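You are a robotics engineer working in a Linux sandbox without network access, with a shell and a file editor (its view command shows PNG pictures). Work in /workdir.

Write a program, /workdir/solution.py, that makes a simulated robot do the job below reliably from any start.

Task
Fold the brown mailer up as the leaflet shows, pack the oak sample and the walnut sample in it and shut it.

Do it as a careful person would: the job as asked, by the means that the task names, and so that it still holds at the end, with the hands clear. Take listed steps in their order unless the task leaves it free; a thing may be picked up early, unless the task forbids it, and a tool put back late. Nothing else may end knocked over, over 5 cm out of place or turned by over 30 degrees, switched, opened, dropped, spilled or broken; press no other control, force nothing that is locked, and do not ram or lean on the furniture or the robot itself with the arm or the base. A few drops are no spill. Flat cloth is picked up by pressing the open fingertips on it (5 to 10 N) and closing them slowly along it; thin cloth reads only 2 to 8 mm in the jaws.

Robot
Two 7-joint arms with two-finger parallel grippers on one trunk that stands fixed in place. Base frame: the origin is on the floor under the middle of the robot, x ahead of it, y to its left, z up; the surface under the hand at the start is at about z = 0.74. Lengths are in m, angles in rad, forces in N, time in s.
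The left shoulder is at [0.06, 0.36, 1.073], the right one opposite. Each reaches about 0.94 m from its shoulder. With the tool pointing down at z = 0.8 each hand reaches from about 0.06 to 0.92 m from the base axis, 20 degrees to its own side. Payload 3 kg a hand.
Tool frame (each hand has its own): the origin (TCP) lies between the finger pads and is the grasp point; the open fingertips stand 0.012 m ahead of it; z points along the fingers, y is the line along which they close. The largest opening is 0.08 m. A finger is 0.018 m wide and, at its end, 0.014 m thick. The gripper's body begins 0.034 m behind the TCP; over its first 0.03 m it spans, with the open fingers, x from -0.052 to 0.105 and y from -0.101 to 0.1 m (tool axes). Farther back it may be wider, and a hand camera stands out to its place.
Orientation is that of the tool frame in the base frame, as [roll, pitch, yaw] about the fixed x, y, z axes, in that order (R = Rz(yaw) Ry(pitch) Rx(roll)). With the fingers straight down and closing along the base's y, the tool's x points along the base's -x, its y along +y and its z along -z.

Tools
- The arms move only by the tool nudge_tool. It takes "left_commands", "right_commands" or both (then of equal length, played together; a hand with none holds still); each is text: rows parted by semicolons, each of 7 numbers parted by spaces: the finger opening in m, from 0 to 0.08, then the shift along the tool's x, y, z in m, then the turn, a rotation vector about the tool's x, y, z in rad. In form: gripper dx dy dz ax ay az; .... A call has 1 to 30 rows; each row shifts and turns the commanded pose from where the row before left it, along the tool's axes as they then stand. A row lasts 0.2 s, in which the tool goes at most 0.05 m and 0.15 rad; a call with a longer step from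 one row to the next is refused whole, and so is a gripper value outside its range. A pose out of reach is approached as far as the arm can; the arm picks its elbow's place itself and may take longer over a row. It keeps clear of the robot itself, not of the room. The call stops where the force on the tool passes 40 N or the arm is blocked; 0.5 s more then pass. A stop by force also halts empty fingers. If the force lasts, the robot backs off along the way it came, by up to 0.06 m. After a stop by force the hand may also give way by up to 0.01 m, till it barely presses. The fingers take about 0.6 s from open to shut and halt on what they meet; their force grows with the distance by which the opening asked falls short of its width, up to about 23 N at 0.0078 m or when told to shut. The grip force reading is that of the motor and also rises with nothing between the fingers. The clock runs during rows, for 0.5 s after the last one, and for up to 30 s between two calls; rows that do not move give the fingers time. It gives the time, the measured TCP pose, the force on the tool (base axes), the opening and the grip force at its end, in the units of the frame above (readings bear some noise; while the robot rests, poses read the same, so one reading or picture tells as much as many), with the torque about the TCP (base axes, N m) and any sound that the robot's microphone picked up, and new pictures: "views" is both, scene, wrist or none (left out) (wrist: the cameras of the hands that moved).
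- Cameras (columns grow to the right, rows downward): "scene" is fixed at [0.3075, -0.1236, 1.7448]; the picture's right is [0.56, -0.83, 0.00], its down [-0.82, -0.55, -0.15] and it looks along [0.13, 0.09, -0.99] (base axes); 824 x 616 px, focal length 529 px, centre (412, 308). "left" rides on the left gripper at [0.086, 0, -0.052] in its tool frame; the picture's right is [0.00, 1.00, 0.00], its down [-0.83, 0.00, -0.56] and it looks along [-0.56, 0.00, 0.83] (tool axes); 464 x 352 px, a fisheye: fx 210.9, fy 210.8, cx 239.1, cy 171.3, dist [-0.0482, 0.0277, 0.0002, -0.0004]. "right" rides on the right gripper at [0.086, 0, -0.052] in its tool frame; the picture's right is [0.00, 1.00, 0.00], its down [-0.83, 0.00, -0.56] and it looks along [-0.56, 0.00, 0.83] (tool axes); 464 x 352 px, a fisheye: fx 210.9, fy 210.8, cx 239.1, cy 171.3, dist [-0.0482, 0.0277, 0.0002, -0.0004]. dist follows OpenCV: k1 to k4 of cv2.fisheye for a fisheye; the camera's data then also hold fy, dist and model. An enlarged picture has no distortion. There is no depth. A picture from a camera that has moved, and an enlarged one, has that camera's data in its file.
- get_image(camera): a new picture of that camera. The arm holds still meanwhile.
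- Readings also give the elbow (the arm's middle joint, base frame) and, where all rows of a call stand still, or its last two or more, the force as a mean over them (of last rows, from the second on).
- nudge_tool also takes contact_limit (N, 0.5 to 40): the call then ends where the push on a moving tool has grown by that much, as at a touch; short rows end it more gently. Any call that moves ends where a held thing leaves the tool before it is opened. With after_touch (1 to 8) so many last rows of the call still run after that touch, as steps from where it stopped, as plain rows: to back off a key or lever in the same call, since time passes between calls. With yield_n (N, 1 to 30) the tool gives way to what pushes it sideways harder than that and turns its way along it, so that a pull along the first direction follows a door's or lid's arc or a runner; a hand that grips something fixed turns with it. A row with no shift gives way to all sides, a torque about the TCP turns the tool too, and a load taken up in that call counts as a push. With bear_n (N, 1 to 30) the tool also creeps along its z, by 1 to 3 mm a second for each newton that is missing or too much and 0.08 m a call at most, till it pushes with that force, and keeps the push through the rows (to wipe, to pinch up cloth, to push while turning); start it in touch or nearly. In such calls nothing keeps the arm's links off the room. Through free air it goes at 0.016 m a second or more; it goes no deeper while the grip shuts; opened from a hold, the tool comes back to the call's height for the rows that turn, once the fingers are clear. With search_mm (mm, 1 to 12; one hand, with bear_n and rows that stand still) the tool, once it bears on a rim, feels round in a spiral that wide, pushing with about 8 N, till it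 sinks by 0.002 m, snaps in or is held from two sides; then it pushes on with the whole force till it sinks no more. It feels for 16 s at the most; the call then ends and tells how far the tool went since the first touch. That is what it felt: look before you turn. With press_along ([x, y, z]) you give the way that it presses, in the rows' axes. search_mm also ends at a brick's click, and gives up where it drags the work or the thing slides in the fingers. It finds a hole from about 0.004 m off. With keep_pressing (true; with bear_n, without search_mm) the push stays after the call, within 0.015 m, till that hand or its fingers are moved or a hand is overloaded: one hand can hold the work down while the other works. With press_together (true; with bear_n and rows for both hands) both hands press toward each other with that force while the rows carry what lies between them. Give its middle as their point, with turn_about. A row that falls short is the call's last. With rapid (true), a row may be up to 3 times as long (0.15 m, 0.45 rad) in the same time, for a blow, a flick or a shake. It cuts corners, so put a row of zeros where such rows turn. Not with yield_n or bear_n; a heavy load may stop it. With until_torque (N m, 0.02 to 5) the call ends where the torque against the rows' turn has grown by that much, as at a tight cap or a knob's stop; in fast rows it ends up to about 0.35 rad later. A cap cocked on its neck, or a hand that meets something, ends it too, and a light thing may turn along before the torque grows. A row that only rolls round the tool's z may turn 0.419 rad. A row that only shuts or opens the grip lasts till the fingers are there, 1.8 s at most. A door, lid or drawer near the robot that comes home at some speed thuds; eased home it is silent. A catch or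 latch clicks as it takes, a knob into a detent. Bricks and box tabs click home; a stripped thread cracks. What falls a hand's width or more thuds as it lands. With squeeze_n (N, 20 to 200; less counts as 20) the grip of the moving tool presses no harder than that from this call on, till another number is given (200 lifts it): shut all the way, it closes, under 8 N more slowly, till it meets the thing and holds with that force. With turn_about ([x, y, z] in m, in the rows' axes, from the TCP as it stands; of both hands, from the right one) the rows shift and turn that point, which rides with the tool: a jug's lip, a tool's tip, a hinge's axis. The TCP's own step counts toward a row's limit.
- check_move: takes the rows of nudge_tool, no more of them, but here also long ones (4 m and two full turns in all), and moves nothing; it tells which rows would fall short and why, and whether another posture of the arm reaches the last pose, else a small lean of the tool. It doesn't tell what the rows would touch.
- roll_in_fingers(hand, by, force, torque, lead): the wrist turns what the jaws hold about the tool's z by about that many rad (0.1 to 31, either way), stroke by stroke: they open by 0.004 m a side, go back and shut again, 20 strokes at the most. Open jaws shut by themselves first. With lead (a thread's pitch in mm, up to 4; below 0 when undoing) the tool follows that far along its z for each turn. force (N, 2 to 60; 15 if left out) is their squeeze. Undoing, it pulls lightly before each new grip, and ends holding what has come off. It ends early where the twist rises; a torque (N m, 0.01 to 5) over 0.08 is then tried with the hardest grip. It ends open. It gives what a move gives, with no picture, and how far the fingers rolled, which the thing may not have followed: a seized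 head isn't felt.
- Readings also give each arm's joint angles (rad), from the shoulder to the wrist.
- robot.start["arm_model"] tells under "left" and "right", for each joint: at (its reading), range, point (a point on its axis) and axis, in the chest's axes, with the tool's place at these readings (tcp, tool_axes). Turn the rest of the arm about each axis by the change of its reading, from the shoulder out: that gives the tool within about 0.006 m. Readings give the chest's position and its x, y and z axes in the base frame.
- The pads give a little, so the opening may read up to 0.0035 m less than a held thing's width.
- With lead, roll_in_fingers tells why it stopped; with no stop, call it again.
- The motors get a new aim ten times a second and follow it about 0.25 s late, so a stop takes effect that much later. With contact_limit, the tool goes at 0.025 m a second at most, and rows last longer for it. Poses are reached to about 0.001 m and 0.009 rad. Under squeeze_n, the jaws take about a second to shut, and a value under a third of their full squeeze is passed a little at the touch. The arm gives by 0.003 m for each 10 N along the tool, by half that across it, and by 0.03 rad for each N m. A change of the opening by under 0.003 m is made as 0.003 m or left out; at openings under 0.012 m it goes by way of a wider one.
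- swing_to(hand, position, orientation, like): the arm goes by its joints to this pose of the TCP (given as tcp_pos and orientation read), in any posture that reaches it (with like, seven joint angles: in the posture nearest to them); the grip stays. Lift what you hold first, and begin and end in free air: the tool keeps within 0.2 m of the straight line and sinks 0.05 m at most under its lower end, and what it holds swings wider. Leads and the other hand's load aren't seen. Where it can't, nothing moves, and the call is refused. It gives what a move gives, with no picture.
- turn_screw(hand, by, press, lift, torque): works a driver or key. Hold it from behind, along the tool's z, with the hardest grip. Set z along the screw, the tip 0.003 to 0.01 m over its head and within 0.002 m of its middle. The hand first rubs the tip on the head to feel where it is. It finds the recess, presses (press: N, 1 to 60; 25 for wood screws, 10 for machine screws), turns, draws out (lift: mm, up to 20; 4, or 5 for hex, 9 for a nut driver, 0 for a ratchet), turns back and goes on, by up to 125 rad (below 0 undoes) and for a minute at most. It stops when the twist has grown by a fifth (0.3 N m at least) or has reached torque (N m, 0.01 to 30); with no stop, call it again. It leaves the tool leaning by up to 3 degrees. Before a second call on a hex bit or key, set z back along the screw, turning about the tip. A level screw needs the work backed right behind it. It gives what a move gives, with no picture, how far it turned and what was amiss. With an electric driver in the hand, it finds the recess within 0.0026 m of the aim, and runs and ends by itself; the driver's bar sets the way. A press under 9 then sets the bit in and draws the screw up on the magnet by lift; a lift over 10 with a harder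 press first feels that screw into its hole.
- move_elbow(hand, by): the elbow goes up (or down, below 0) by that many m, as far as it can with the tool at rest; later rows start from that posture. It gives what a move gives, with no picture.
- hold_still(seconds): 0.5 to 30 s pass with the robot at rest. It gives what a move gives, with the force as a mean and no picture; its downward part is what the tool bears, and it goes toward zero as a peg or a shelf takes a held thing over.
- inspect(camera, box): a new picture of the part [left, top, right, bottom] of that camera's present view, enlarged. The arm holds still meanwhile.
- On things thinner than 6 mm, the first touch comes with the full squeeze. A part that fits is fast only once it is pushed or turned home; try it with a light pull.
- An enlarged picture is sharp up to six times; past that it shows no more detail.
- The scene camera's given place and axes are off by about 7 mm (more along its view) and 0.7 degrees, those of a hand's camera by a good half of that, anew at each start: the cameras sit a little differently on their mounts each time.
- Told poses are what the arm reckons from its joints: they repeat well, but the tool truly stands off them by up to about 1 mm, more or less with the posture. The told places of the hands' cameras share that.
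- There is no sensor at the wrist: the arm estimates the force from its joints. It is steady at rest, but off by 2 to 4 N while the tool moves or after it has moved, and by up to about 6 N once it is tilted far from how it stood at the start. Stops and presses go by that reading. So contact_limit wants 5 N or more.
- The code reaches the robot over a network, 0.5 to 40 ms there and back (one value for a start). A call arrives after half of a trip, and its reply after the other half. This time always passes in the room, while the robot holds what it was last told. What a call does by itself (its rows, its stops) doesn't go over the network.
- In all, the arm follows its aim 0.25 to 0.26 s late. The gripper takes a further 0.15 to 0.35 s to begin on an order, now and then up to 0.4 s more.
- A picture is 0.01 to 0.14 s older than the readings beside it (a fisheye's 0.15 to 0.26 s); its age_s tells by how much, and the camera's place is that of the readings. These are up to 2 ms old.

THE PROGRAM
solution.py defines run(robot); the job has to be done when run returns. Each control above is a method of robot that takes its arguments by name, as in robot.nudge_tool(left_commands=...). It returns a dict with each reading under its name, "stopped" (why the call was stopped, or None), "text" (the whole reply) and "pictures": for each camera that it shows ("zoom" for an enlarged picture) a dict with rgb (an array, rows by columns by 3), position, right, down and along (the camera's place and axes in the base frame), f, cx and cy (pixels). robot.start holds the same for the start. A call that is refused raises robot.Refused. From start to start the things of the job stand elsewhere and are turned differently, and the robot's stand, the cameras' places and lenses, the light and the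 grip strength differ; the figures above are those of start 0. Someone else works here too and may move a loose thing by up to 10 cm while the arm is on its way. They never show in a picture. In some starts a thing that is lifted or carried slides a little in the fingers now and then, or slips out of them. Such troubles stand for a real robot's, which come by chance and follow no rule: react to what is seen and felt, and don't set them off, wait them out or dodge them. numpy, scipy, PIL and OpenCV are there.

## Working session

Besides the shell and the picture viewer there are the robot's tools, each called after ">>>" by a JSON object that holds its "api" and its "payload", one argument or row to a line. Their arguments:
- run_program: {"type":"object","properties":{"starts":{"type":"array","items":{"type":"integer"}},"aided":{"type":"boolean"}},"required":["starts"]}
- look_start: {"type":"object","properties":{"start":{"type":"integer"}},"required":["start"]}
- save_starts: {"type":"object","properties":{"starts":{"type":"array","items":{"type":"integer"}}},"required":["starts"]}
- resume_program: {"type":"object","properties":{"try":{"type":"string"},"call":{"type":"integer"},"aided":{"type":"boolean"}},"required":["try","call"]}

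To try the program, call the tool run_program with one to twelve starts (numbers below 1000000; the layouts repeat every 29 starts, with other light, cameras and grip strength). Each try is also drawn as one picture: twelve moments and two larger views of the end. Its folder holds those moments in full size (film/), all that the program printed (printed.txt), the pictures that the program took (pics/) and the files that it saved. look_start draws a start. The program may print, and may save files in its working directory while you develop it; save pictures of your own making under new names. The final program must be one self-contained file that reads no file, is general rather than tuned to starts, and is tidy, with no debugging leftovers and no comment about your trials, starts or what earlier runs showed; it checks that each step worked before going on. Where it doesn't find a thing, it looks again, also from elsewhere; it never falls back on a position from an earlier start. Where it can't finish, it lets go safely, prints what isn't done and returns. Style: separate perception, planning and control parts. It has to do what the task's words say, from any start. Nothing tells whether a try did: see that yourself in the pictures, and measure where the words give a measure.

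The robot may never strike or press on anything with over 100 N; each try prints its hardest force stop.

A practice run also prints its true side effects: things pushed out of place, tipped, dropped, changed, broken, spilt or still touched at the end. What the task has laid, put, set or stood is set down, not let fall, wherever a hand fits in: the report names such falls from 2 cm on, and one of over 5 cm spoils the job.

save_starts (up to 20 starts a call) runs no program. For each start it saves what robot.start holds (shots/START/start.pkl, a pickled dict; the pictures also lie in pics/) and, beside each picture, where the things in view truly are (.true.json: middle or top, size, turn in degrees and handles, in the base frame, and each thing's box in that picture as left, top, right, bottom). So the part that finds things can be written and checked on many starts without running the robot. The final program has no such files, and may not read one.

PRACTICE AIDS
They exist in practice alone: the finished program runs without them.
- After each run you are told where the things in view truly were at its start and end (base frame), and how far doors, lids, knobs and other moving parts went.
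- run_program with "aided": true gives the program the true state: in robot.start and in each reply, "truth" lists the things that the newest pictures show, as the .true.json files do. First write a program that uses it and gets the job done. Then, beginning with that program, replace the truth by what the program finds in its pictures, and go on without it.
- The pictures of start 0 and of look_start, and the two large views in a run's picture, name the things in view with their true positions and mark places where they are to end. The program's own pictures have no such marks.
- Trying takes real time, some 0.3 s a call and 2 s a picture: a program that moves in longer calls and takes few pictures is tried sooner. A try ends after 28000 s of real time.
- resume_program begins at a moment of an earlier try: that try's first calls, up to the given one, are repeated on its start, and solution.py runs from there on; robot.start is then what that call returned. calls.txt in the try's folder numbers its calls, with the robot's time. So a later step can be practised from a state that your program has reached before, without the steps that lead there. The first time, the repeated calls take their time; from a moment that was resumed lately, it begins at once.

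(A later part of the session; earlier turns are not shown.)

>>> {"api": "resume_program", "payload": {
  "try": "068_start0",
  "call": 139,
  "aided": true
}}

```text
start 0: the program ran to its end; ended at 511 s after 58 calls; force stops 1, the hardest at 41 N; side effects: mailer front is still touched; mailer flap is still touched; mailer right dust is still touched; picture: runs/069_start0/film.png
truly, at the start (base frame, m): brown mailer middle [0.397, 0.05, 0.741], turned -93.0 degrees; oak sample middle [0.394, -0.258, 0.748], turned 83.0 degrees; brown mailer inside top [0.401, 0.05, 0.743], turned -93.0 degrees; walnut sample middle [0.621, -0.184, 0.748], turned -27.0 degrees; brown mailer left lid wing middle [0.576, 0.144, 0.741], turned to 0.0 degrees (shut 90.0, open 0.0); brown mailer left back ear middle [0.49, 0.159, 0.741], turned to 0.0 degrees (shut 90.0, open 0.0); brown mailer lid middle [0.569, 0.039, 0.741], turned to -0.0 degrees (shut 90.0, open 0.0); brown mailer back wall middle [0.484, 0.045, 0.741], turned to -0.0 degrees (shut 90.0, open 0.0); brown mailer tuck flap middle [0.651, 0.034, 0.741], turned to -0.0 degrees (shut 90.0, open 0.0); brown mailer left outer wall middle [0.405, 0.174, 0.741], turned to -0.0 degrees (shut 90.0, open 0.0); brown mailer left wall top middle [0.407, 0.207, 0.741], turned to 0.0 degrees (shut 90.0, open 0.0); brown mailer left inner wall middle [0.409, 0.241, 0.741], turned to 0.0 degrees (shut 90.0, open 0.0); end bracket middle [0.525, -0.438, 0.757], turned 5.0 degrees; brown mailer right lid wing middle [0.564, -0.065, 0.741], turned to 0.0 degrees (shut 90.0, open 0.0); brown mailer right back ear middle [0.476, -0.07, 0.741], turned to 0.0 degrees (shut 90.0, open 0.0); brown mailer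 left front ear middle [0.319, 0.17, 0.741], turned to -0.0 degrees (shut 90.0, open 0.0)
truly, at the end (base frame, m): brown mailer middle [0.523, 0.099, 0.742], turned -91.0 degrees; oak sample middle [0.53, 0.128, 0.752], turned -2.0 degrees; walnut sample middle [0.529, 0.068, 0.752], turned 0.0 degrees; brown mailer front wall middle [0.466, 0.1, 0.772], turned to 88.7 degrees (shut 90.0, open 0.0); brown mailer tuck flap middle [0.536, 0.099, 0.92], turned to 57.9 degrees (shut 90.0, open 0.0); brown mailer right inner wall middle [0.522, 0.013, 0.774], turned to 98.8 degrees (shut 90.0, open 0.0); brown mailer right wall top middle [0.521, 0.009, 0.803], turned to 80.4 degrees (shut 90.0, open 0.0); brown mailer lid middle [0.571, 0.099, 0.857], turned to 11.9 degrees (shut 90.0, open 0.0); brown mailer right outer wall middle [0.521, 0.006, 0.772], turned to 89.6 degrees (shut 90.0, open 0.0); brown mailer left lid wing middle [0.55, 0.185, 0.853], turned to 79.9 degrees (shut 90.0, open 0.0); brown mailer back wall middle [0.58, 0.099, 0.772], turned to 88.6 degrees (shut 90.0, open 0.0); brown mailer left inner wall middle [0.524, 0.186, 0.774], turned to 98.2 degrees (shut 90.0, open 0.0); brown mailer left wall top middle [0.524, 0.19, 0.803], turned to 81.0 degrees (shut 90.0, open 0.0); brown mailer left outer wall middle [0.524, 0.193, 0.772], turned to 89.6 degrees (shut 90.0, open 0.0); brown mailer right lid wing middle [0.55, 0.007, 0.854], turned to 62.4 degrees (shut 90.0, open 0.0); mailer leaflet middle [0.861, 0.013, 0.873], turned -87.0 degrees
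truly, parts that move: brown mailer left lid wing turns from 90 (shut) to 0 (open) degrees: 0 at the start, 0 to 135.9 on the way, 79.9 at the end; brown mailer left back ear turns from 90 (shut) to 0 (open) degrees: 0 at the start, 0 to 89.9 on the way, 89.5 at the end; brown mailer lid turns from 90 (shut) to 0 (open) degrees: -0 at the start, -0 to 14.1 on the way, 11.9 at the end; brown mailer back wall turns from 90 (shut) to 0 (open) degrees: -0 at the start, -0 to 90.4 on the way, 88.6 at the end; brown mailer tuck flap turns from 90 (shut) to 0 (open) degrees: -0 at the start, -0 to 60.9 on the way, 57.9 at the end; brown mailer left outer wall turns from 90 (shut) to 0 (open) degrees: -0 at the start, -0 to 90.3 on the way, 89.6 at the end; brown mailer left wall top turns from 90 (shut) to 0 (open) degrees: 0 at the start, -0.3 to 99.3 on the way, 81 at the end; brown mailer left inner wall turns from 90 (shut) to 0 (open) degrees: 0 at the start, 0 to 104.1 on the way, 98.2 at the end
0495
over t388 r[-30 -26 83] F[ 1 -3 0] @[0 0] -0/0
in t390 r[-29 -17 21] F[ 2 -2 0] fw=89 bw=89 lid=9 @[0 0] -0/0
out t394 r[-30 -70 130] F[ 1 -2 1] fw=89 bw=89 lid=9 @[0 0] -0/0
[-29.   8.  11.] -3.0
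swing right [ 0.1   0.04  0.25  2.03 -0.07  1.03  0.86] [-0.024, 0.044, 0.379, 2.026, -0.08, 1.026, 0.864] 2.0s None [-0.1  0.7  0.8]
60 [283. 103.   0.]
14 [283. 103.   0.]
width 0.0495
over t410 r[ 31 -26 84] F[ 1 -2 0] @[0 0] -0/0
in t413 r[ 31 -18 23] F[ 2 -3 0] fw=89 bw=89 lid=9 @[0 0] -0/0
out t416 r[ 30 -70 130] F[ 2 -2 1] fw=89 bw=89 lid=9 @[1 0] 1/0
[31.  6. 11.] -1.0
at t435 l[-14 -57 37] F[-2 1 14] r[125 66 122] F[ 4 -1 -2] tf=0 lid=9 rlw=0 fw=90 @[ 0 -1] 1/0
40 t437 l[-14 -57 37] F[-3 -1 17] r[118 47 120] F[ 5 0 -2] tf=0 lid=13 rlw=27 fw=90 @[ 0 -1] 1/0
88 t440 l[-14 -57 37] F[-2 0 16] r[ 88 34 119] F[ 4 -1 -1] tf=0 lid=12 rlw=87 fw=90 @[0 0] 1/1
140 t442 l[-14 -57 37] F[-1 2 12] r[ 55 38 119] F[ 3 -4 -1] tf=0 lid=7 rlw=139 fw=90 @[0 0] 1/0
held t450 l[-14 -57 37] F[-2 1 15] r[ 55 39 119] F[ 4 -3 -2] tf=0 lid=7 rlw=139 fw=90 @[0 0] 1/0
rel t453 l[-14 -57 37] F[-2 1 15] r[142 38 135] F[ 3 -2 -2] tf=0 lid=9 rlw=82 fw=90 @[0 0] 1/0
end t458 l[ -30 -129 74] F[-1 3 0] r[142 39 135] F[ 3 -2 -1] tf=0 lid=9 llw=0 rlw=82 @[0 0] 1/0
at t477 l[-125 67 122] F[-1 2 1] r[ 15 -58 36] F[ 5 -4 8] tf=0 lid=9 llw=0 fw=90 @[ 2 -2] 1/0
40 t480 l[-118 47 120] F[-3 4 -1] r[ 15 -58 36] F[ 4 -5 8] tf=0 lid=11 llw=26 fw=90 @[ 2 -2] 1/0
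88 t482 l[-88 35 118] F[-2 3 0] r[ 15 -58 36] F[ 4 -3 7] tf=0 lid=10 llw=84 fw=90 @[ 2 -1] -0/1
140 t485 l[-55 39 119] F[-2 2 1] r[ 15 -58 36] F[ 3 -1 8] tf=0 lid=6 llw=136 fw=90 @[ 2 -1] -0/0
held t493 l[-55 39 119] F[-1 2 1] r[ 15 -58 36] F[ 3 -2 8] tf=0 lid=6 llw=136 fw=89 @[ 2 -1] -0/0
rel t496 l[-143 39 135] F[ 1 1 -1] r[ 15 -58 36] F[ 4 -1 7] tf=0 lid=9 llw=80 fw=89 @[ 2 -1] -0/0
at t505 l[-40 57 216] F[0 5 1] r[ 15 -57 36] F[ 3 -1 8] tf=0 lid=9 llw=80 fw=89 @[ 2 -1] -0/0
40 t507 l[-40 39 206] F[-1 3 4] r[ 15 -58 36] F[ 4 -2 7] tf=10 lid=14 llw=80 fw=89 @[ 2 -1] -0/0
88 t510 l[-41 34 187] F[ 0 12 27] r[ 15 -60 31] F[ 1 -4 0] tf=61 lid=10 llw=80 fw=89 @[ 2 -3] 1/1
STOP stopped in row 3 (left hand): the force on the tool passed its limit at 41 N (the readings are from after the 
at stop    t=510.8 | l z0.9402 err(mm)[0. 0. 0.] a0.000 F[ 5.3  3.4 10.2] w0.0423 | r z0.7804 err(mm)[0. 0. 0.] a0.000 F[-2.9 -1.6  0.4] w0.0030
bw=89 fw=89 liw=98 llw=80 low=90 lwt=81 lid=12 riw=99 rlw=62 row=90 rwt=80 tf=58 @[0.523, 0.099, 0.741] -91.0 tilt 0
```

```bash
cd /workdir; cut -c1-130 runs/069_start0/printed.txt | head -50
```

```text
[0.5266 0.1016 0.7403] -91.57648611807281
60 [ 344. -103.    0.]
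14 [316. -75.   0.]
width 0.0495
over t388 r[-30 -26 83] F[ 1 -3 0] @[0 0] -0/0
in t390 r[-29 -17 21] F[ 2 -2 0] fw=89 bw=89 lid=9 @[0 0] -0/0
out t394 r[-30 -70 130] F[ 1 -2 1] fw=89 bw=89 lid=9 @[0 0] -0/0
[-29.   8.  11.] -3.0
swing right [ 0.1   0.04  0.25  2.03 -0.07  1.03  0.86] [-0.024, 0.044, 0.379, 2.026, -0.08, 1.026, 0.864] 2.0s None [-0.1  0.7  0
60 [283. 103.   0.]
14 [283. 103.   0.]
width 0.0495
over t410 r[ 31 -26 84] F[ 1 -2 0] @[0 0] -0/0
in t413 r[ 31 -18 23] F[ 2 -3 0] fw=89 bw=89 lid=9 @[0 0] -0/0
out t416 r[ 30 -70 130] F[ 2 -2 1] fw=89 bw=89 lid=9 @[1 0] 1/0
[31.  6. 11.] -1.0
at t435 l[-14 -57 37] F[-2 1 14] r[125 66 122] F[ 4 -1 -2] tf=0 lid=9 rlw=0 fw=90 @[ 0 -1] 1/0
40 t437 l[-14 -57 37] F[-3 -1 17] r[118 47 120] F[ 5 0 -2] tf=0 lid=13 rlw=27 fw=90 @[ 0 -1] 1/0
88 t440 l[-14 -57 37] F[-2 0 16] r[ 88 34 119] F[ 4 -1 -1] tf=0 lid=12 rlw=87 fw=90 @[0 0] 1/1
140 t442 l[-14 -57 37] F[-1 2 12] r[ 55 38 119] F[ 3 -4 -1] tf=0 lid=7 rlw=139 fw=90 @[0 0] 1/0
held t450 l[-14 -57 37] F[-2 1 15] r[ 55 39 119] F[ 4 -3 -2] tf=0 lid=7 rlw=139 fw=90 @[0 0] 1/0
rel t453 l[-14 -57 37] F[-2 1 15] r[142 38 135] F[ 3 -2 -2] tf=0 lid=9 rlw=82 fw=90 @[0 0] 1/0
end t458 l[ -30 -129 74] F[-1 3 0] r[142 39 135] F[ 3 -2 -1] tf=0 lid=9 llw=0 rlw=82 @[0 0] 1/0
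at t477 l[-125 67 122] F[-1 2 1] r[ 15 -58 36] F[ 5 -4 8] tf=0 lid=9 llw=0 fw=90 @[ 2 -2] 1/0
40 t480 l[-118 47 120] F[-3 4 -1] r[ 15 -58 36] F[ 4 -5 8] tf=0 lid=11 llw=26 fw=90 @[ 2 -2] 1/0
88 t482 l[-88 35 118] F[-2 3 0] r[ 15 -58 36] F[ 4 -3 7] tf=0 lid=10 llw=84 fw=90 @[ 2 -1] -0/1
140 t485 l[-55 39 119] F[-2 2 1] r[ 15 -58 36] F[ 3 -1 8] tf=0 lid=6 llw=136 fw=90 @[ 2 -1] -0/0
held t493 l[-55 39 119] F[-1 2 1] r[ 15 -58 36] F[ 3 -2 8] tf=0 lid=6 llw=136 fw=89 @[ 2 -1] -0/0
rel t496 l[-143 39 135] F[ 1 1 -1] r[ 15 -58 36] F[ 4 -1 7] tf=0 lid=9 llw=80 fw=89 @[ 2 -1] -0/0
at t505 l[-40 57 216] F[0 5 1] r[ 15 -57 36] F[ 3 -1 8] tf=0 lid=9 llw=80 fw=89 @[ 2 -1] -0/0
40 t507 l[-40 39 206] F[-1 3 4] r[ 15 -58 36] F[ 4 -2 7] tf=10 lid=14 llw=80 fw=89 @[ 2 -1] -0/0
88 t510 l[-41 34 187] F[ 0 12 27] r[ 15 -60 31] F[ 1 -4 0] tf=61 lid=10 llw=80 fw=89 @[ 2 -3] 1/1
STOP stopped in row 3 (left hand): the force on the tool passed its limit at 41 N (the readings are from after the 
at stop    t=510.8 | l z0.9402 err(mm)[0. 0. 0.] a0.000 F[ 5.3  3.4 10.2] w0.0423 | r z0.7804 err(mm)[0. 0. 0.] a0.000 F[-2.9 -1.6
bw=89 fw=89 liw=98 llw=80 low=90 lwt=81 lid=12 riw=99 rlw=62 row=90 rwt=80 tf=58 @[0.523, 0.099, 0.741] -91.0 tilt 0
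```

```bash
cd /workdir; ls; ls dev; cat solution.py; cat dev/lib.py
```

```text
dev
pics
runs
shots
solution.py
start0
__pycache__
arm.py
fake.py
geo.py
lay.py
lib.py
mont.py
plan.py
rect.py
stages.py
import sys; sys.path.insert(0,'/workdir/dev')
from stages import *
def run(robot):
    s=Job(robot,Box((.518,.102),-90)); s.g.r=robot.nudge_tool(left_commands='0.03 0 0 0 0 0 0',views='both'); s.look(); s.T0=things(s.g.r); s.T0.setdefault('oak sample',dict(centre=[.394,-.258],yaw=83)); print(s.B.o,s.B.yaw)
    s.sample('oak sample',-30); s.sample('walnut sample',30); s.flaps(); s.shut()
import numpy as np, cv2
from scipy.spatial.transform import Rotation as Rot
np.set_printoptions(precision=4,suppress=True,linewidth=200)
def V(*a): return np.array(a,float)
def unit(v):
    v=np.asarray(v,float); return v/np.linalg.norm(v)
def rot(axis,deg): return Rot.from_rotvec(unit(axis)*np.radians(deg)).as_matrix()
X,Y,Z=np.eye(3)
def frame(z,x):
    z=unit(z); x=unit(np.asarray(x,float)-z*np.dot(x,z)); return np.c_[x,np.cross(z,x),z]
HANDS=('left','right')
class Rig:
    def __init__(s,robot):
        s.strict=True; s.robot=robot; s.r=robot.start; s.p={}; s.R={}; s.g={}
        for h in HANDS:
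            s.sync(h); s.g[h]=float(np.clip(s.r[h+'_gripper_width'],0,.08))
            if s.g[h]<.004: s.g[h]=0.
    def meas(s,h):
        return np.array(s.r[h+'_tcp_pos'],float),Rot.from_euler('xyz',s.r[h+'_orientation']).as_matrix()
    def sync(s,h): s.p[h],s.R[h]=s.meas(h)
    def force(s,h): return np.array(s.r[h+'_force'])
    def rows(s,ways,step=.04,turn=.13):
        """ways: hand-> list of (p,R,g); None keeps"""
        n=max(len(w) for w in ways.values()); out={h:[] for h in ways}
        cur={h:(s.p[h],s.R[h],s.g[h]) for h in ways}
        for i in range(n):
            nxt={}; k=1
            for h,w in ways.items():
                t=w[i] if i<len(w) and w[i] is not None else (None,None,None)
                t=tuple(t)+(None,)*(3-len(t))
                nxt[h]=tuple(c if a is None else a for a,c in zip(t,cur[h]))
                k=max(k,np.linalg.norm(nxt[h][0]-cur[h][0])/step,Rot.from_matrix(cur[h][1].T@nxt[h][1]).magnitude()/turn)
            k=int(np.ceil(k-1e-9))
            for h in ways:
                p0,R0,g0=cur[h]; p1,R1,g1=nxt[h]; w=Rot.from_matrix(R0.T@R1).as_rotvec()
                for j in range(1,k+1):
                    out[h].append((p0+(p1-p0)*j/k,R0@Rot.from_rotvec(w*j/k).as_matrix(),g1))
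            cur=nxt
        return out
    def text(s,h,poses):
        p,R=s.p[h],s.R[h]; t=[]
        for q,Q,g in poses:
            t.append(' '.join('%.6f'%a for a in [g,*(R.T@(q-p)),*Rot.from_matrix(R.T@Q).as_rotvec()])); p,R=q,Q
        return ';'.join(t)
    def go(s,step=.04,turn=.13,**kw):
        ways={h:kw.pop(h) for h in HANDS if h in kw}
        rows=s.rows(ways,step,turn); n=len(next(iter(rows.values())))
        views=kw.pop('views',None)
        for i in range(0,n,30):
            a={h+'_commands':s.text(h,rows[h][i:i+30]) for h in rows}
            if views and i+30>=n: a['views']=views
            s.r=s.robot.nudge_tool(**a,**kw)
            for h in rows: s.p[h],s.R[h],s.g[h]=rows[h][i:i+30][-1]
            notes=[l for l in s.r['text'].split('\n') if not l.startswith(('time','left_','right_','chest','left joints','right joints','truth','stops so','heard'))]
            if notes and not s.r['stopped']: print('NOTE',notes)
            if any('out of reach' in l for l in notes): raise SystemExit
            for h in rows:
                if np.linalg.norm(s.meas(h)[0]+s.force(h)/-2800-s.p[h])>.008 and not s.r['stopped'] and not kw: print('SHORT',h,(s.meas(h)[0]-s.p[h])*1e3)
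            if s.r['stopped']:
                print('STOP',s.r['stopped'][:110])
                for h in HANDS: s.sync(h)
                if s.strict and 'contact_limit' not in kw and 'left the tool' not in s.r['stopped']: s.show('at stop'); print(angles(s.r)); raise SystemExit
                return s.r['stopped']
            if 'bear_n' in kw or 'yield_n' in kw:
                for h in rows: s.sync(h)
    def show(s,tag='',hands=HANDS):
        t='%-10s t=%.1f'%(tag,s.r['time'])
        for h in hands:
            p,R=s.meas(h)
            t+=' | %s z%.4f err(mm)%s a%.3f F%s w%.4f'%(h[0],p[2],np.round((p-s.p[h])*1e3,1),Rot.from_matrix(R.T@s.R[h]).magnitude(),s.force(h),s.r[h+'_gripper_width'])
        print(t)
def things(r):
    t=r.get('truth',[])
    if isinstance(t,dict): t=t.get('things',t)
    return {a['name']:a for a in t}
def angles(r):
    sh=lambda k:''.join(w[0] for w in k.split()[2:]) if k!='brown mailer lid' else 'lid'
    T=things(r); m=T.get('brown mailer')
    return ' '.join('%s=%.0f'%(sh(k),a['now']) for k,a in sorted(T.items()) if 'now' in a and 'mailer' in k)+(' @%s %s tilt %s'%(m['centre'],m['yaw'],m['tilt']) if m else '')
class Box:
    """blank frame in mm; poses given by the fingertip face centre"""
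    def __init__(s,c,yaw,z=.7403):
        s.o=V(c[0],c[1],z); s.R=rot(Z,yaw); s.yaw=yaw
    def pt(s,*p): return s.o+s.R@(np.array(p,float).ravel()*1e-3)
    def pose(s,tip,R,g=None):
        R=s.R@R; return (s.pt(*tip)-R[:,2]*.012,R,None if g is None else g*1e-3)
    def loc(s,p): return s.R.T@(np.asarray(p)-s.o)*1e3
def box_from_truth(r):
    T=things(r); c=np.array(T['brown mailer']['centre']); yaw=T['brown mailer']['yaw']
    return Box(c,yaw)
def sd(a): return np.sin(np.radians(a))
def cd(a): return np.cos(np.radians(a))
def ang(r):
    sh=lambda k:''.join(w[0] for w in k.split()[2:]) if k!='brown mailer lid' else 'lid'
    return {sh(k):a['now'] for k,a in things(r).items() if 'now' in a and 'mailer' in k}
def check(g,**ways):
    return g.robot.check_move(**{h+'_commands':g.text(h,[(w[0],w[1],0.) for w in ws]) for h,ws in ways.items()})
def lean(deg,az,cam):
    """tool whose body leans by deg toward azimuth az (deg); cam: azimuth of the camera side when upright"""
    d=V(cd(az),sd(az),0); return rot(np.cross(Z,d),deg)@frame(-Z,V(cd(cam),sd(cam),0))
PIV={'front wall':(0,-56.5),'back wall':(0,56.5),'left outer wall':(-93.3,0),'right outer wall':(93.3,0)}
FLAT={'lid':(0,117.5),'tuck flap':(0,227.1),'left wall top':(-154.3,0),'right wall top':(154.3,0),'left inner wall':(-161.1,0),'right inner wall':(161.1,0),
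 'left back ear':(-89.8,87.8),'right back ear':(89.8,87.8),'left front ear':(-89.8,-87.8),'right front ear':(89.8,-87.8),'left lid wing':(-82,170.8),'right lid wing':(82,170.8)}
def true_box(r):
    T=things(r); m=T['brown mailer']; a=[(0,0)]; b=[m['centre'][:2]]
    for k,p in {**PIV,**FLAT}.items():
        t=T.get('brown mailer '+k)
        if t and (k in PIV or t['pivot'][2]<.7425): a.append(p); b.append(t['pivot'][:2])
    a=np.array(a)*1e-3; b=np.array(b)
    if len(a)<3: return Box(m['centre'],m['yaw'])
    A=a-a.mean(0); Bm=b-b.mean(0)
    yaw=np.degrees(np.arctan2((A[:,0]*Bm[:,1]-A[:,1]*Bm[:,0]).sum(),(A*Bm).sum()))
    return Box(b.mean(0)-rot(Z,yaw)[:2,:2]@a.mean(0),yaw)
```

```bash
cd /workdir; cat dev/stages.py
```

```text
from plan import *
import time
from arm import ARM,gap,posture
T0=time.time()
class Job:
    def __init__(s,robot,B=None):
        s.robot=robot; s.g=Rig(robot); s.quiet=False; s.A={}; s.N={}; robot.job=s; s.B=B or true_box(robot.start); s.T0=things(robot.start)
    def look(s):
        s.B=true_box(s.g.r)
    def st(s,t,*keys,h=None):
        if s.quiet and t not in s.quiet: return
        g=s.g; s.A.update(ang(g.r)); m=things(g.r).get('brown mailer'); o='%-7s t%.0f '%(t,g.r['time'])
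        for k in ([h] if h else HANDS):
            p,R=g.meas(k); o+='%s%s F%s '%(k[0],np.round(s.B.loc(p+R[:,2]*.012)).astype(int),np.round(s.B.R.T@g.force(k)).astype(int))
        a=ang(g.r); o+=' '.join('%s=%s'%(k,'%.0f'%a[k] if k in a else '?') for k in keys)
        if m: o+=' @%s %.0f/%s'%(np.round(s.B.loc(m['centre']))[:2].astype(int),m['yaw']-s.B.yaw,m['tilt'])
        print(' '.join(o.split()))
    def qs(s,t=''):
        q={h:np.array(s.g.r[h+'_joint angles']) for h in HANDS}
        print('  q',t,*[np.round(q[h],2).tolist() for h in HANDS],gap(*[ARM[h].caps(q[h]) for h in HANDS]))
    def mv(s,step=.04,**kw):
        for h in HANDS:
            if h in kw: kw[h]=[None if w is None else s.B.pose(*w) for w in kw[h]]
        return s.g.go(step=step,**kw)
    def do(s,side,work=None,hold=None,**kw):
        """paths are written for a worker on the right (side=1)"""
        f=(lambda w:w) if side>0 else mirror
        for h,ws in zip(('right','left')[::side],(work,hold)):
            if ws is not None: kw[h]=[None if w is None else f(w) for w in ws]
        return s.mv(**kw)
    def rise(s,z=320,hands=HANDS):
        ws={}
        for h,sg in zip(HANDS,(-1,1)):
            if h not in hands: continue
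            p,R,g=s.here(h)
            if p[2]<z-20 or sg*p[0]<150: ws[h]=[(V(p[0],p[1],max(z,p[2])),R,g),(V(sg*max(sg*p[0],190),p[1],max(z,p[2])),R,g)]
        if ws: s.mv(**ws)
    def swing(s,h,w,turn=.8,z=320):
        p,R,g=s.B.pose(*w); q=posture(h,p,R,turn); t0=s.g.r['time']
        for k in rng(0,z-w[0][2],15): q=ARM[h].ik(p+Z*k*1e-3,R,q)[0]
        p=p+Z*k*1e-3
        s.g.r=s.robot.swing_to(hand=h,position=p.tolist(),orientation=Rot.from_matrix(R).as_euler('xyz').tolist(),like=q.tolist())
        s.g.sync(h)
        if s.g.r['stopped'] or np.abs(q-s.g.r[h+'_joint angles']).max()>.1: print('swing',h,np.round(q,2),s.g.r[h+'_joint angles'],'%.1fs'%(s.g.r['time']-t0),s.g.r['stopped'],np.round((s.g.p[h]-p)*1e3,1))
    def enter(s,side,work=None,hold=None,turn=.8):
        f=(lambda w:w) if side>0 else mirror; s.rise(); ws={}
        for h,w in zip(('right','left')[::side],(work,hold)):
            if w is not None: s.swing(h,f(w),turn); ws[h]=[up(f(w),30),f(w)]
        s.mv(**ws)
    def hold(s,t): s.g.r=s.robot.hold_still(seconds=t)
    def here(s,h):
        R=s.g.R[h]; return (s.B.loc(s.g.p[h]+R[:,2]*.012),s.B.R.T@R,s.g.g[h]*1e3)
    def drag(s,c,yaw,h='right',n=12):
        sg=1 if h=='right' else -1; B0=s.B; B1=Box(c,yaw); dy=(yaw-B0.yaw+180)%360-180; P=V(0,40,3); p0=B0.pt(P); p1=B1.pt(P); d=(p0+p1)/2-ARM[h].P[0]
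        cam=np.degrees(np.arctan2(d[1],d[0]))+180+45*sg-dy/2-B0.yaw; H=(P,lean(0,0,cam),80)
        s.rise(); s.swing(h,H,.3); s.mv(**{h:[up(H,30),up(H,9)]}); s.press(h,H,n); p,R=s.g.p[h],s.g.R[h]; s.st('down',h=h)
        k=int(max(np.linalg.norm(p1-p0)/.006,abs(dy)/3,4)); ts=np.linspace(0,1,k+1)[1:]
        s.g.go(**{h:[(p+(p1-p0)*t,rot(Z,dy*t)@R) for t in ts]}); s.B=B1; s.st('end',h=h); s.mv(**{h:[up(H,10),up(H,120)]},views='scene'); s.st('drag'); s.look()
    def front_wall(s,top=148):
        H=FW_HOLD; w0=fw_first(0,-7)
        s.enter(1,hold=up(H,9),work=up(w0,9),turn=.5); s.press('left',H,24)
        s.mv(left=[None,off(s.here('left'),0,-2,0)],right=[up(w0,2),up(w0,-.8)],step=.002,views='wrist'); s.st('hold')
        s.mv(right=[up(fw_first(0,4),-.8)],step=.003)
        s.mv(right=[fw_first(a,4+min(a,15)/10) for a in rng(0,33,3)],step=.003); s.st('33','fw')
        w1=fw_push(0,-7)
        s.mv(right=[fw_first(a,3+a/15) for a in rng(29,13,4)]+[fw_first(10,-7),up(w1,2)],step=.004); s.st('rel','fw')
        s.mv(right=[fw_push(a,5,np.interp(a,(10,50),(8,6))) for a in range(10,135,5)],step=.005)
        s.mv(right=[fw_push(a) for a in rng(133,top,2)],step=.003); s.st('top','fw'); s.hold(7); s.st('held','fw','rfe')
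        s.mv(right=[fw_push(a,3,7) for a in (130,115,100,85,72)]+[fw_push(68,-8,7)],step=.012,views='wrist'); s.st('rel','fw','rfe')
        s.mv(left=[up(H,20),up(H,110)],right=[up(fw_push(68,-8,7),110)],views='scene'); s.look()
    def tuck(s):
        H=LID_HOLD; w0=tf_first(0,-7)
        s.enter(-1,hold=up(H,9),work=off(w0,0,-40,100),turn=.3)
        s.do(-1,work=[off(w0,0,-15,40),up(w0,9)]); s.press('right',mirror(H),24)
        s.do(-1,hold=[None,off(mirror(s.here('right')),0,2,0)],work=[up(w0,2),up(w0,-.8)],step=.002,views='wrist'); s.st('hold')
        s.do(-1,work=[up(tf_first(0,4),-.8)],step=.003)
        s.do(-1,work=[tf_first(a,4+min(a,15)/10) for a in rng(0,45,3)],step=.003); s.st('45','tf','lid')
        s.do(-1,work=[tf_first(a,3+a/20) for a in rng(41,17,4)]+[tf_first(14,-7)],step=.004); s.st('rel','tf','lid')
        s.do(-1,hold=[up(H,10),up(H,90)],work=[off(tf_first(14,-7),0,0,20),off(tf_first(14,-7),0,-20,80)],views='wrist'); s.look()
    def back(s,side=-1,top=148):
        H=grip(side_hold(-1,175),70); w0=bw_hook(0,-8); K=('bw','lid','tf','row','fw'); hh=('left','right')[side<0]
        s.enter(side,hold=up(H,9),work=off(w0,0,-30,100),turn=.5); s.do(side,work=[up(w0,45),up(w0,9)]); s.press(hh,H if side>0 else mirror(H),27)
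        s.do(side,work=[w0],step=.002); s.st('hold',*K)
        s.do(side,work=[bw_hook(0,2)]+[bw_hook(a,2) for a in (1,2,3,5)],step=.004,views='wrist'); s.st('5',*K)
        s.do(side,work=[bw_hook(a,np.interp(a,(5,12),(2,0)),np.interp(a,(5,20),(11,15)),np.interp(a,(7,20),(36,14))) for a in (7,9,11,13,15,18,21,24)],step=.01,views='wrist'); s.st('24',*K)
        s.do(side,work=[bw_pinch(24,14,15)]+[bw_pinch(24,0,15)]*3,views='wrist'); s.st('pinch',*K); print(s.g.r['left_gripper_width'])
        s.do(side,work=[bw_pinch(a,0,15) for a in rng(27,60,4)],step=.015,views='scene'); s.st('60',*K)
        s.do(side,work=[bw_pinch(a,0,15) for a in rng(64,108,4)],step=.02,views='scene'); s.st('108',*K)
        s.do(side,work=[bw_pinch(a,0,15) for a in rng(100,58,7)],step=.03); w=bw_pinch(58,30,15)
        s.do(side,work=[w]*3+[up(w,45)],views='scene'); s.st('rel',*K)
        w0=bw_push(36,-20)
        s.do(side,work=[up(w0,80),w0],views='wrist'); s.st('behind',*K)
        s.do(side,work=[bw_push(a) for a in range(40,101,5)],step=.015,views='scene'); s.st('100',*K)
        s.do(side,work=[bw_push(a) for a in rng(104,132,4)],step=.012,views='scene'); s.st('132',*K)
        s.do(side,work=[bw_push(a) for a in rng(134,top,2)],step=.004,views='scene'); s.st('top',*K,'lbe')
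        s.hold(8); s.st('held',*K,'lbe')
        s.do(side,work=[bw_push(a) for a in rng(top-5,84,8)]+[off(bw_push(84),0,10,50)],step=.025,views='scene'); s.st('rel',*K,'lbe')
        s.do(side,hold=[up(H,25)],views='scene'); s.st('end',*K); s.look()
    def front(s,side=1,top=160):
        H=grip(side_hold(-1,175),70); K=('fw','bw','lfe'); w0=fw_second(26,-10); hh=('left','right')[side<0]
        s.enter(side,hold=up(H,9),work=off(w0,0,-20,60),turn=.8); s.press(hh,H if side>0 else mirror(H),27)
        s.do(side,work=[up(w0,15),w0],step=.02,views='wrist'); s.st('at',*K)
        s.do(side,work=[fw_second(a,np.interp(a,(26,55),(3,0))) for a in rng(26,70,4)],step=.006,views='wrist'); s.st('70',*K)
        s.do(side,work=[fw_second(a) for a in rng(76,top,6)],step=.008,views='wrist'); s.st('top',*K)
        s.hold(8); s.st('held',*K)
        s.do(side,work=[fw_second(a) for a in rng(top-10,75,10)]+[off(fw_second(75),0,-10,40)],step=.015,views='wrist'); s.st('rel',*K)
        s.do(side,hold=[up(H,25)],views='scene'); s.st('end',*K); s.look()
    def press(s,h,H,n=24):
        """the hand stands 9 mm over H"""
        f0=s.g.force(h)[2]; d=n/3.3
        s.mv(**{h:[up(H,-d)]},step=.002); f=s.g.force(h)[2]-f0
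        if 2<f<n-4: s.mv(**{h:[up(H,-d-(n-f)/3.3)]},step=.002)
        print('press',round(f),round(s.g.force(h)[2]-f0))
    def carry(s,c,yaw,turn=.8):
        h='right'; G=wall_grip(45,g=36); s.enter(1,work=off(G,0,-45,50),turn=turn); s.mv(right=[off(G,0,-4,42),G],step=.015); s.mv(right=[grip(G,0)]*4); s.st('grip','fw',h=h)
        w=grip(G,0); B0=s.B; ws=[]
        for t in (.02,.07,.15,.3,.5,.7,.85,.93,.98,1): ws.append(Box(B0.o[:2]*(1-t)+V(*c)*t,B0.yaw*(1-t)+yaw*t).pose(*w))
        s.g.go(step=.015,**{h:ws}); s.B=Box(c,yaw); s.mv(right=[G]*3); s.g.sync(h); s.mv(right=[off(G,0,-5,42),off(G,0,-50,70)],views='scene'); s.st('carry','fw','bw'); s.look()
    def need(s,ok,t):
        if not ok: print('FAILED',t,s.A); raise SystemExit
    def park(s,h):
        sg=1 if h=='left' else -1; s.rise(hands=(h,)); p=V(.38,.5*sg,1.12); R=lean(0,0,180); q=posture(h,p,R,0.)
        s.g.r=s.robot.swing_to(hand=h,position=p.tolist(),orientation=Rot.from_matrix(R).as_euler('xyz').tolist(),like=q.tolist()); s.g.sync(h)
    def ears(s,side,turn=.8):
        H=grip(side_hold(-1,172),70); c='lr'[side>0]; K=(c+'fe',c+'be','fw','bw','lid'); w0=off(back_ear(0),0,11,0)
        s.enter(side,hold=up(H,9),work=off(w0,60,0,10),turn=turn)
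        s.press(('left','right')[side<0],H if side>0 else mirror(H),27)
        s.do(side,work=[off(w0,25,0,0),w0]+[back_ear(a) for a in rng(0,90,7.5)],step=.015,turn=.14)
        s.do(side,work=[back_ear(a) for a in rng(100,146,8)],step=.01,views='wrist'); s.st('b146',*K)
        s.hold(6); w0=off(front_ear(0),0,-14,0); b=back_ear(90)
        s.do(side,work=[back_ear(a) for a in rng(130,90,20)]+[off(b,18,0,0),off(b,18,-15,50),up(w0,55),w0,front_ear(0)],step=.025)
        s.do(side,work=[front_ear(a) for a in rng(7.5,148,7.5)],step=.01,views='wrist'); s.st('f148',*K)
        s.hold(6)
        s.do(side,work=[front_ear(a) for a in rng(135,75,15)]+[off(front_ear(75),15,0,0),off(front_ear(70),20,0,50)],step=.02,views='wrist'); s.st('rel',*K)
        s.do(side,hold=[up(H,20),up(H,110)],work=[off(front_ear(70),100,0,100)],views='scene'); s.st('end',*K); s.look(); s.need(min(s.A[c+'fe'],s.A[c+'be'])>72,'ears')
    def sidewall(s,side,first,turn=.8):
        c='lr'[side>0]; K=(c+'ow',c+'wt',c+'iw',c+'fe',c+'be','fw','bw'); h=('left','right')[side>0]
        H=mirror(wall_grip(45,a=89,z=37,tilt=22,g=30)); w0=side_first(0,-8); ax=-H[1][:,2]
        s.enter(side,hold=off(H,*(ax*50-Y*45)),work=up(lid_nudge(115),45) if first else up(w0,9),turn=turn)
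        s.do(side,hold=[off(H,*(ax*38-Y*6)),H],step=.015); H=grip(H,0); s.do(side,hold=[H]*4)
        if first:
            s.do(side,hold=[up(H,-2),up(H,-5)],work=[lid_nudge(115),lid_nudge(80)],step=.02); s.do(side,work=[lid_nudge(42)],step=.008,views='wrist'); s.st('nudge',*K,'lid')
            s.do(side,work=[lid_nudge(60),off(lid_nudge(70),0,0,45),off(lid_nudge(70),170,0,45),off(w0,0,0,150),up(w0,30),up(w0,9)],views='wrist'); s.st('nudged',*K,'lid'); H=up(H,-5); H=up(H,0)
        s.do(side,hold=None if first else [up(H,-2),up(H,-5)],work=[up(w0,2),up(w0,-.8)],step=.002)
        s.do(side,work=[up(side_first(0,6),-.8)],step=.003); s.st('pre',*K)
        s.do(side,work=[side_first(b,np.interp(b,(0,15,50),(6,6,2))) for b in rng(0,56,3)],step=.004,views='wrist'); s.st('56',*K)
        s.do(side,work=[side_first(b,1) for b in rng(50,26,6)]+[side_first(22,-10),side_lift(0,14)],step=.006,views='wrist'); s.st('rel',*K); s.need(s.A[c+'wt']+s.A[c+'iw']>14,'lip')
        s.do(side,work=[side_lift(a) for a in rng(0,40,3)],step=.007,views='wrist'); s.st('40',*K)
        s.do(side,work=[side_lift(a) for a in rng(44,90,4)],step=.012,views='wrist'); s.st('90',*K); s.need(s.A[c+'ow']>70,'lift')
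        s.do(side,work=[side_push(91,b,0,np.interp(b,(40,90),(18,6)),0) for b in rng(50,90,10)],step=.01,views='wrist'); s.st('flat',*K)
        s.do(side,work=[straddle(z,48,60) for z in (58,50)],step=.006,views='wrist'); s.st('z50',*K)
        s.do(side,work=[straddle(z,96-g,g) for z,g in ((46,50),(40,50),(35,44),(30,44),(26,38),(22,38))],step=.006,views='wrist'); s.st('z22',*K)
        s.do(side,work=[straddle(22,95-g,g) for g in (30,30,22,22,14,14)])
        s.do(side,work=[straddle(23,90,0)]*5,views='wrist'); s.st('shut',*K); print(s.g.r[h+'_gripper_width'])
        s.seat(side)
    def seat(s,side):
        c='lr'[side>0]; K=(c+'ow',c+'wt',c+'iw','fw','bw'); h=('left','right')[side>0]; hh=('left','right')[side<0]; z=23; n=0; f0=s.g.force(h)[2]
        for i in range(10):
            f=s.g.force(h)[2]-f0
            if f<26 and z>4: z-=min(3,(30-f)/3); s.do(side,work=[straddle(z,90,0)],step=.002,views='wrist')
            else: s.hold(3)
            n+=s.g.r['text'].count('click'); s.st('z%.0f/%d'%(z,n),*K,h=h)
            if n>=2: break
        s.need(n>=2,'click')
        s.do(side,work=[straddle(21,90,0)],step=.004); s.do(side,work=[straddle(21,75,30)]*4); s.g.sync(h)
        s.do(side,work=[straddle(120,75,30)],views='wrist'); s.st('open',*K)
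        s.let_go(hh); s.st('end',*K); s.look()
    def sample(s,name,u,h='right'):
        s.rise(hands=(h,)); s.g.r=s.robot.nudge_tool(right_commands='%f 0 0 0 0 0 0'%s.g.g[h],views='wrist'); t=things(s.g.r).get(name) or s.T0[name]
        c=s.B.loc(V(*t['centre'][:2],s.B.o[2])); a=t['yaw']-s.B.yaw; a=(a+90+90)%180-90-90; e=V(cd(a),sd(a),0)
        G=(c+24*e+Z*9,lean(4,a,a),72); s.swing(h,G,.5)
        for i in range(3):
            for z in (60,14):
                s.mv(**{h:[up(G,z)]},views='wrist',step=.03); t=things(s.g.r).get(name,t); c=s.B.loc(V(*t['centre'][:2],s.B.o[2])); G=(c+24*e+Z*9,G[1],72); print(z,c.round())
            s.mv(**{h:[up(G,14),G]},step=.015); s.mv(**{h:[grip(G,0)]*4}); print('width',s.g.r[h+'_gripper_width'])
            if s.g.r[h+'_gripper_width']>.045: break
        G=grip(G,0); w=carry_pose(u,-75,100,0)
        s.mv(**{h:[up(G,15),up(G,90),(V(max(G[0][0],230),-90,100),w[1],0),w,carry_pose(u,-25,84,0)]},step=.035); s.st('over',h=h)
        s.mv(**{h:[carry_pose(u,-25,24,0),carry_pose(u,-17,22.5,0)]},step=.008,views='wrist'); s.st('in','fw','bw','lid',h=h)
        s.mv(**{h:[carry_pose(u,-17,22.5,56)]*4}); s.g.sync(h); s.mv(**{h:[carry_pose(u,-22,70,56),carry_pose(u,-70,130,56)]},step=.025,views='wrist'); s.st('out','fw','bw','lid',h=h)
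        print(np.round(s.B.loc(things(s.g.r)[name]['centre'])),things(s.g.r)[name]['yaw']); s.look()
    def hold_front(s,side,u,work,tilt=20,turn=.8):
        H=mirror(wall_grip(u,a=89,z=37,tilt=tilt,g=30)); ax=-H[1][:,2]
        s.enter(side,hold=off(H,*(ax*50-Y*45)),work=work,turn=turn); s.do(side,hold=[off(H,*(ax*38-Y*6)),H],step=.015); H=grip(H,0); s.do(side,hold=[H]*4); s.do(side,hold=[up(H,-2),up(H,-5)],step=.002)
    def let_go(s,hh):
        s.g.sync(hh); p,R,g=s.here(hh); s.mv(**{hh:[(p,R,70)]*4}); s.g.sync(hh); ax=-R[:,2]
        s.mv(**{hh:[(p-Y*26,R,70),(p-Y*26+ax*36,R,70),(p-Y*70+ax*45,R,70)]},step=.02,views='scene')
    def flap(s,side,kind,top):
        c='lr'[side>0]; K=('tf','lid',c+'lw','fw'); w0=flap_push(kind,0,22); out=-w0[1][:,2]
        s.do(side,work=[off(w0,*out*40),w0,flap_push(kind,0)],step=.02,views='wrist'); s.st('at',*K)
        for a,b in ((4,40),(46,88),(94,top)):
            s.do(side,work=[flap_push(kind,t) for t in rng(a,b,5)],step=.006,views='wrist'); s.st('%d'%b,*K)
        s.hold(7); s.st('held',*K); e=top*.5
        s.do(side,work=[flap_push(kind,t) for t in rng(top-6,e,8)]+[off(flap_push(kind,e),*out*45)],step=.012,views='both'); s.st('rel',*K)
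    def flaps(s,tuck=104,wing=140):
        w=flap_push('wing',0,22); w=off(w,*-w[1][:,2]*50); K=('tf','lid','llw','rlw')
        s.hold_front(1,15,w); s.flap(1,'wing',wing); s.let_go('left'); s.st('end',*K); s.look()
        s.hold_front(-1,15,w); s.flap(-1,'wing',wing)
        w=flap_push('tuck',0,22); w=off(w,*-w[1][:,2]*40); s.rise(hands=('left',)); s.swing('left',mirror(w),.8); s.do(-1,work=[w]); s.flap(-1,'tuck',tuck)
        s.let_go('right'); s.st('end',*K); s.look()
    def shut(s,h='right',L0=6,a0=60):
        K=('lid','tf','llw','rlw','fw'); w=fork(L0,a0,0); s.enter(1,work=up(w,10)); s.st('at',*K,h=h)
        path=lambda P:[fork(*p) for A,B in zip(P,P[1:]) for p in np.linspace(A,B,4)[1:]]
        for P in (((L0,a0,0),(L0+3,70,0),(15,80,0),(21,88,0)),((21,88,0),(28,98,0),(35,111,0)),((35,111,0),(45,111,10),(55,111,20)),((55,111,20),(61,111,26),(67,111,32))):
            s.mv(right=path(P),step=.005,views='both'); s.st('%d'%P[-1][0],*K,h=h)
        s.mv(right=[lid_press(68,32,g) for g in (42,48,54,60,66,66)],views='both'); s.st('open',*K,h=h)
        s.mv(right=[lid_press(L,32,66) for L in rng(70,90,2)],step=.004,views='both'); s.st('90',*K,h=h); print(s.g.r['text'][-60:])
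        s.mv(right=[lid_press(92,32,66)],step=.002); s.hold(8); s.st('held',*K,h=h); print(s.g.r['text'][-60:])
        s.mv(right=[up(lid_press(90,32,66),10),up(lid_press(90,32,66),120)],step=.02,views='both'); s.st('end',*K,h=h); s.hold(10); s.st('later',*K,h=h)
```

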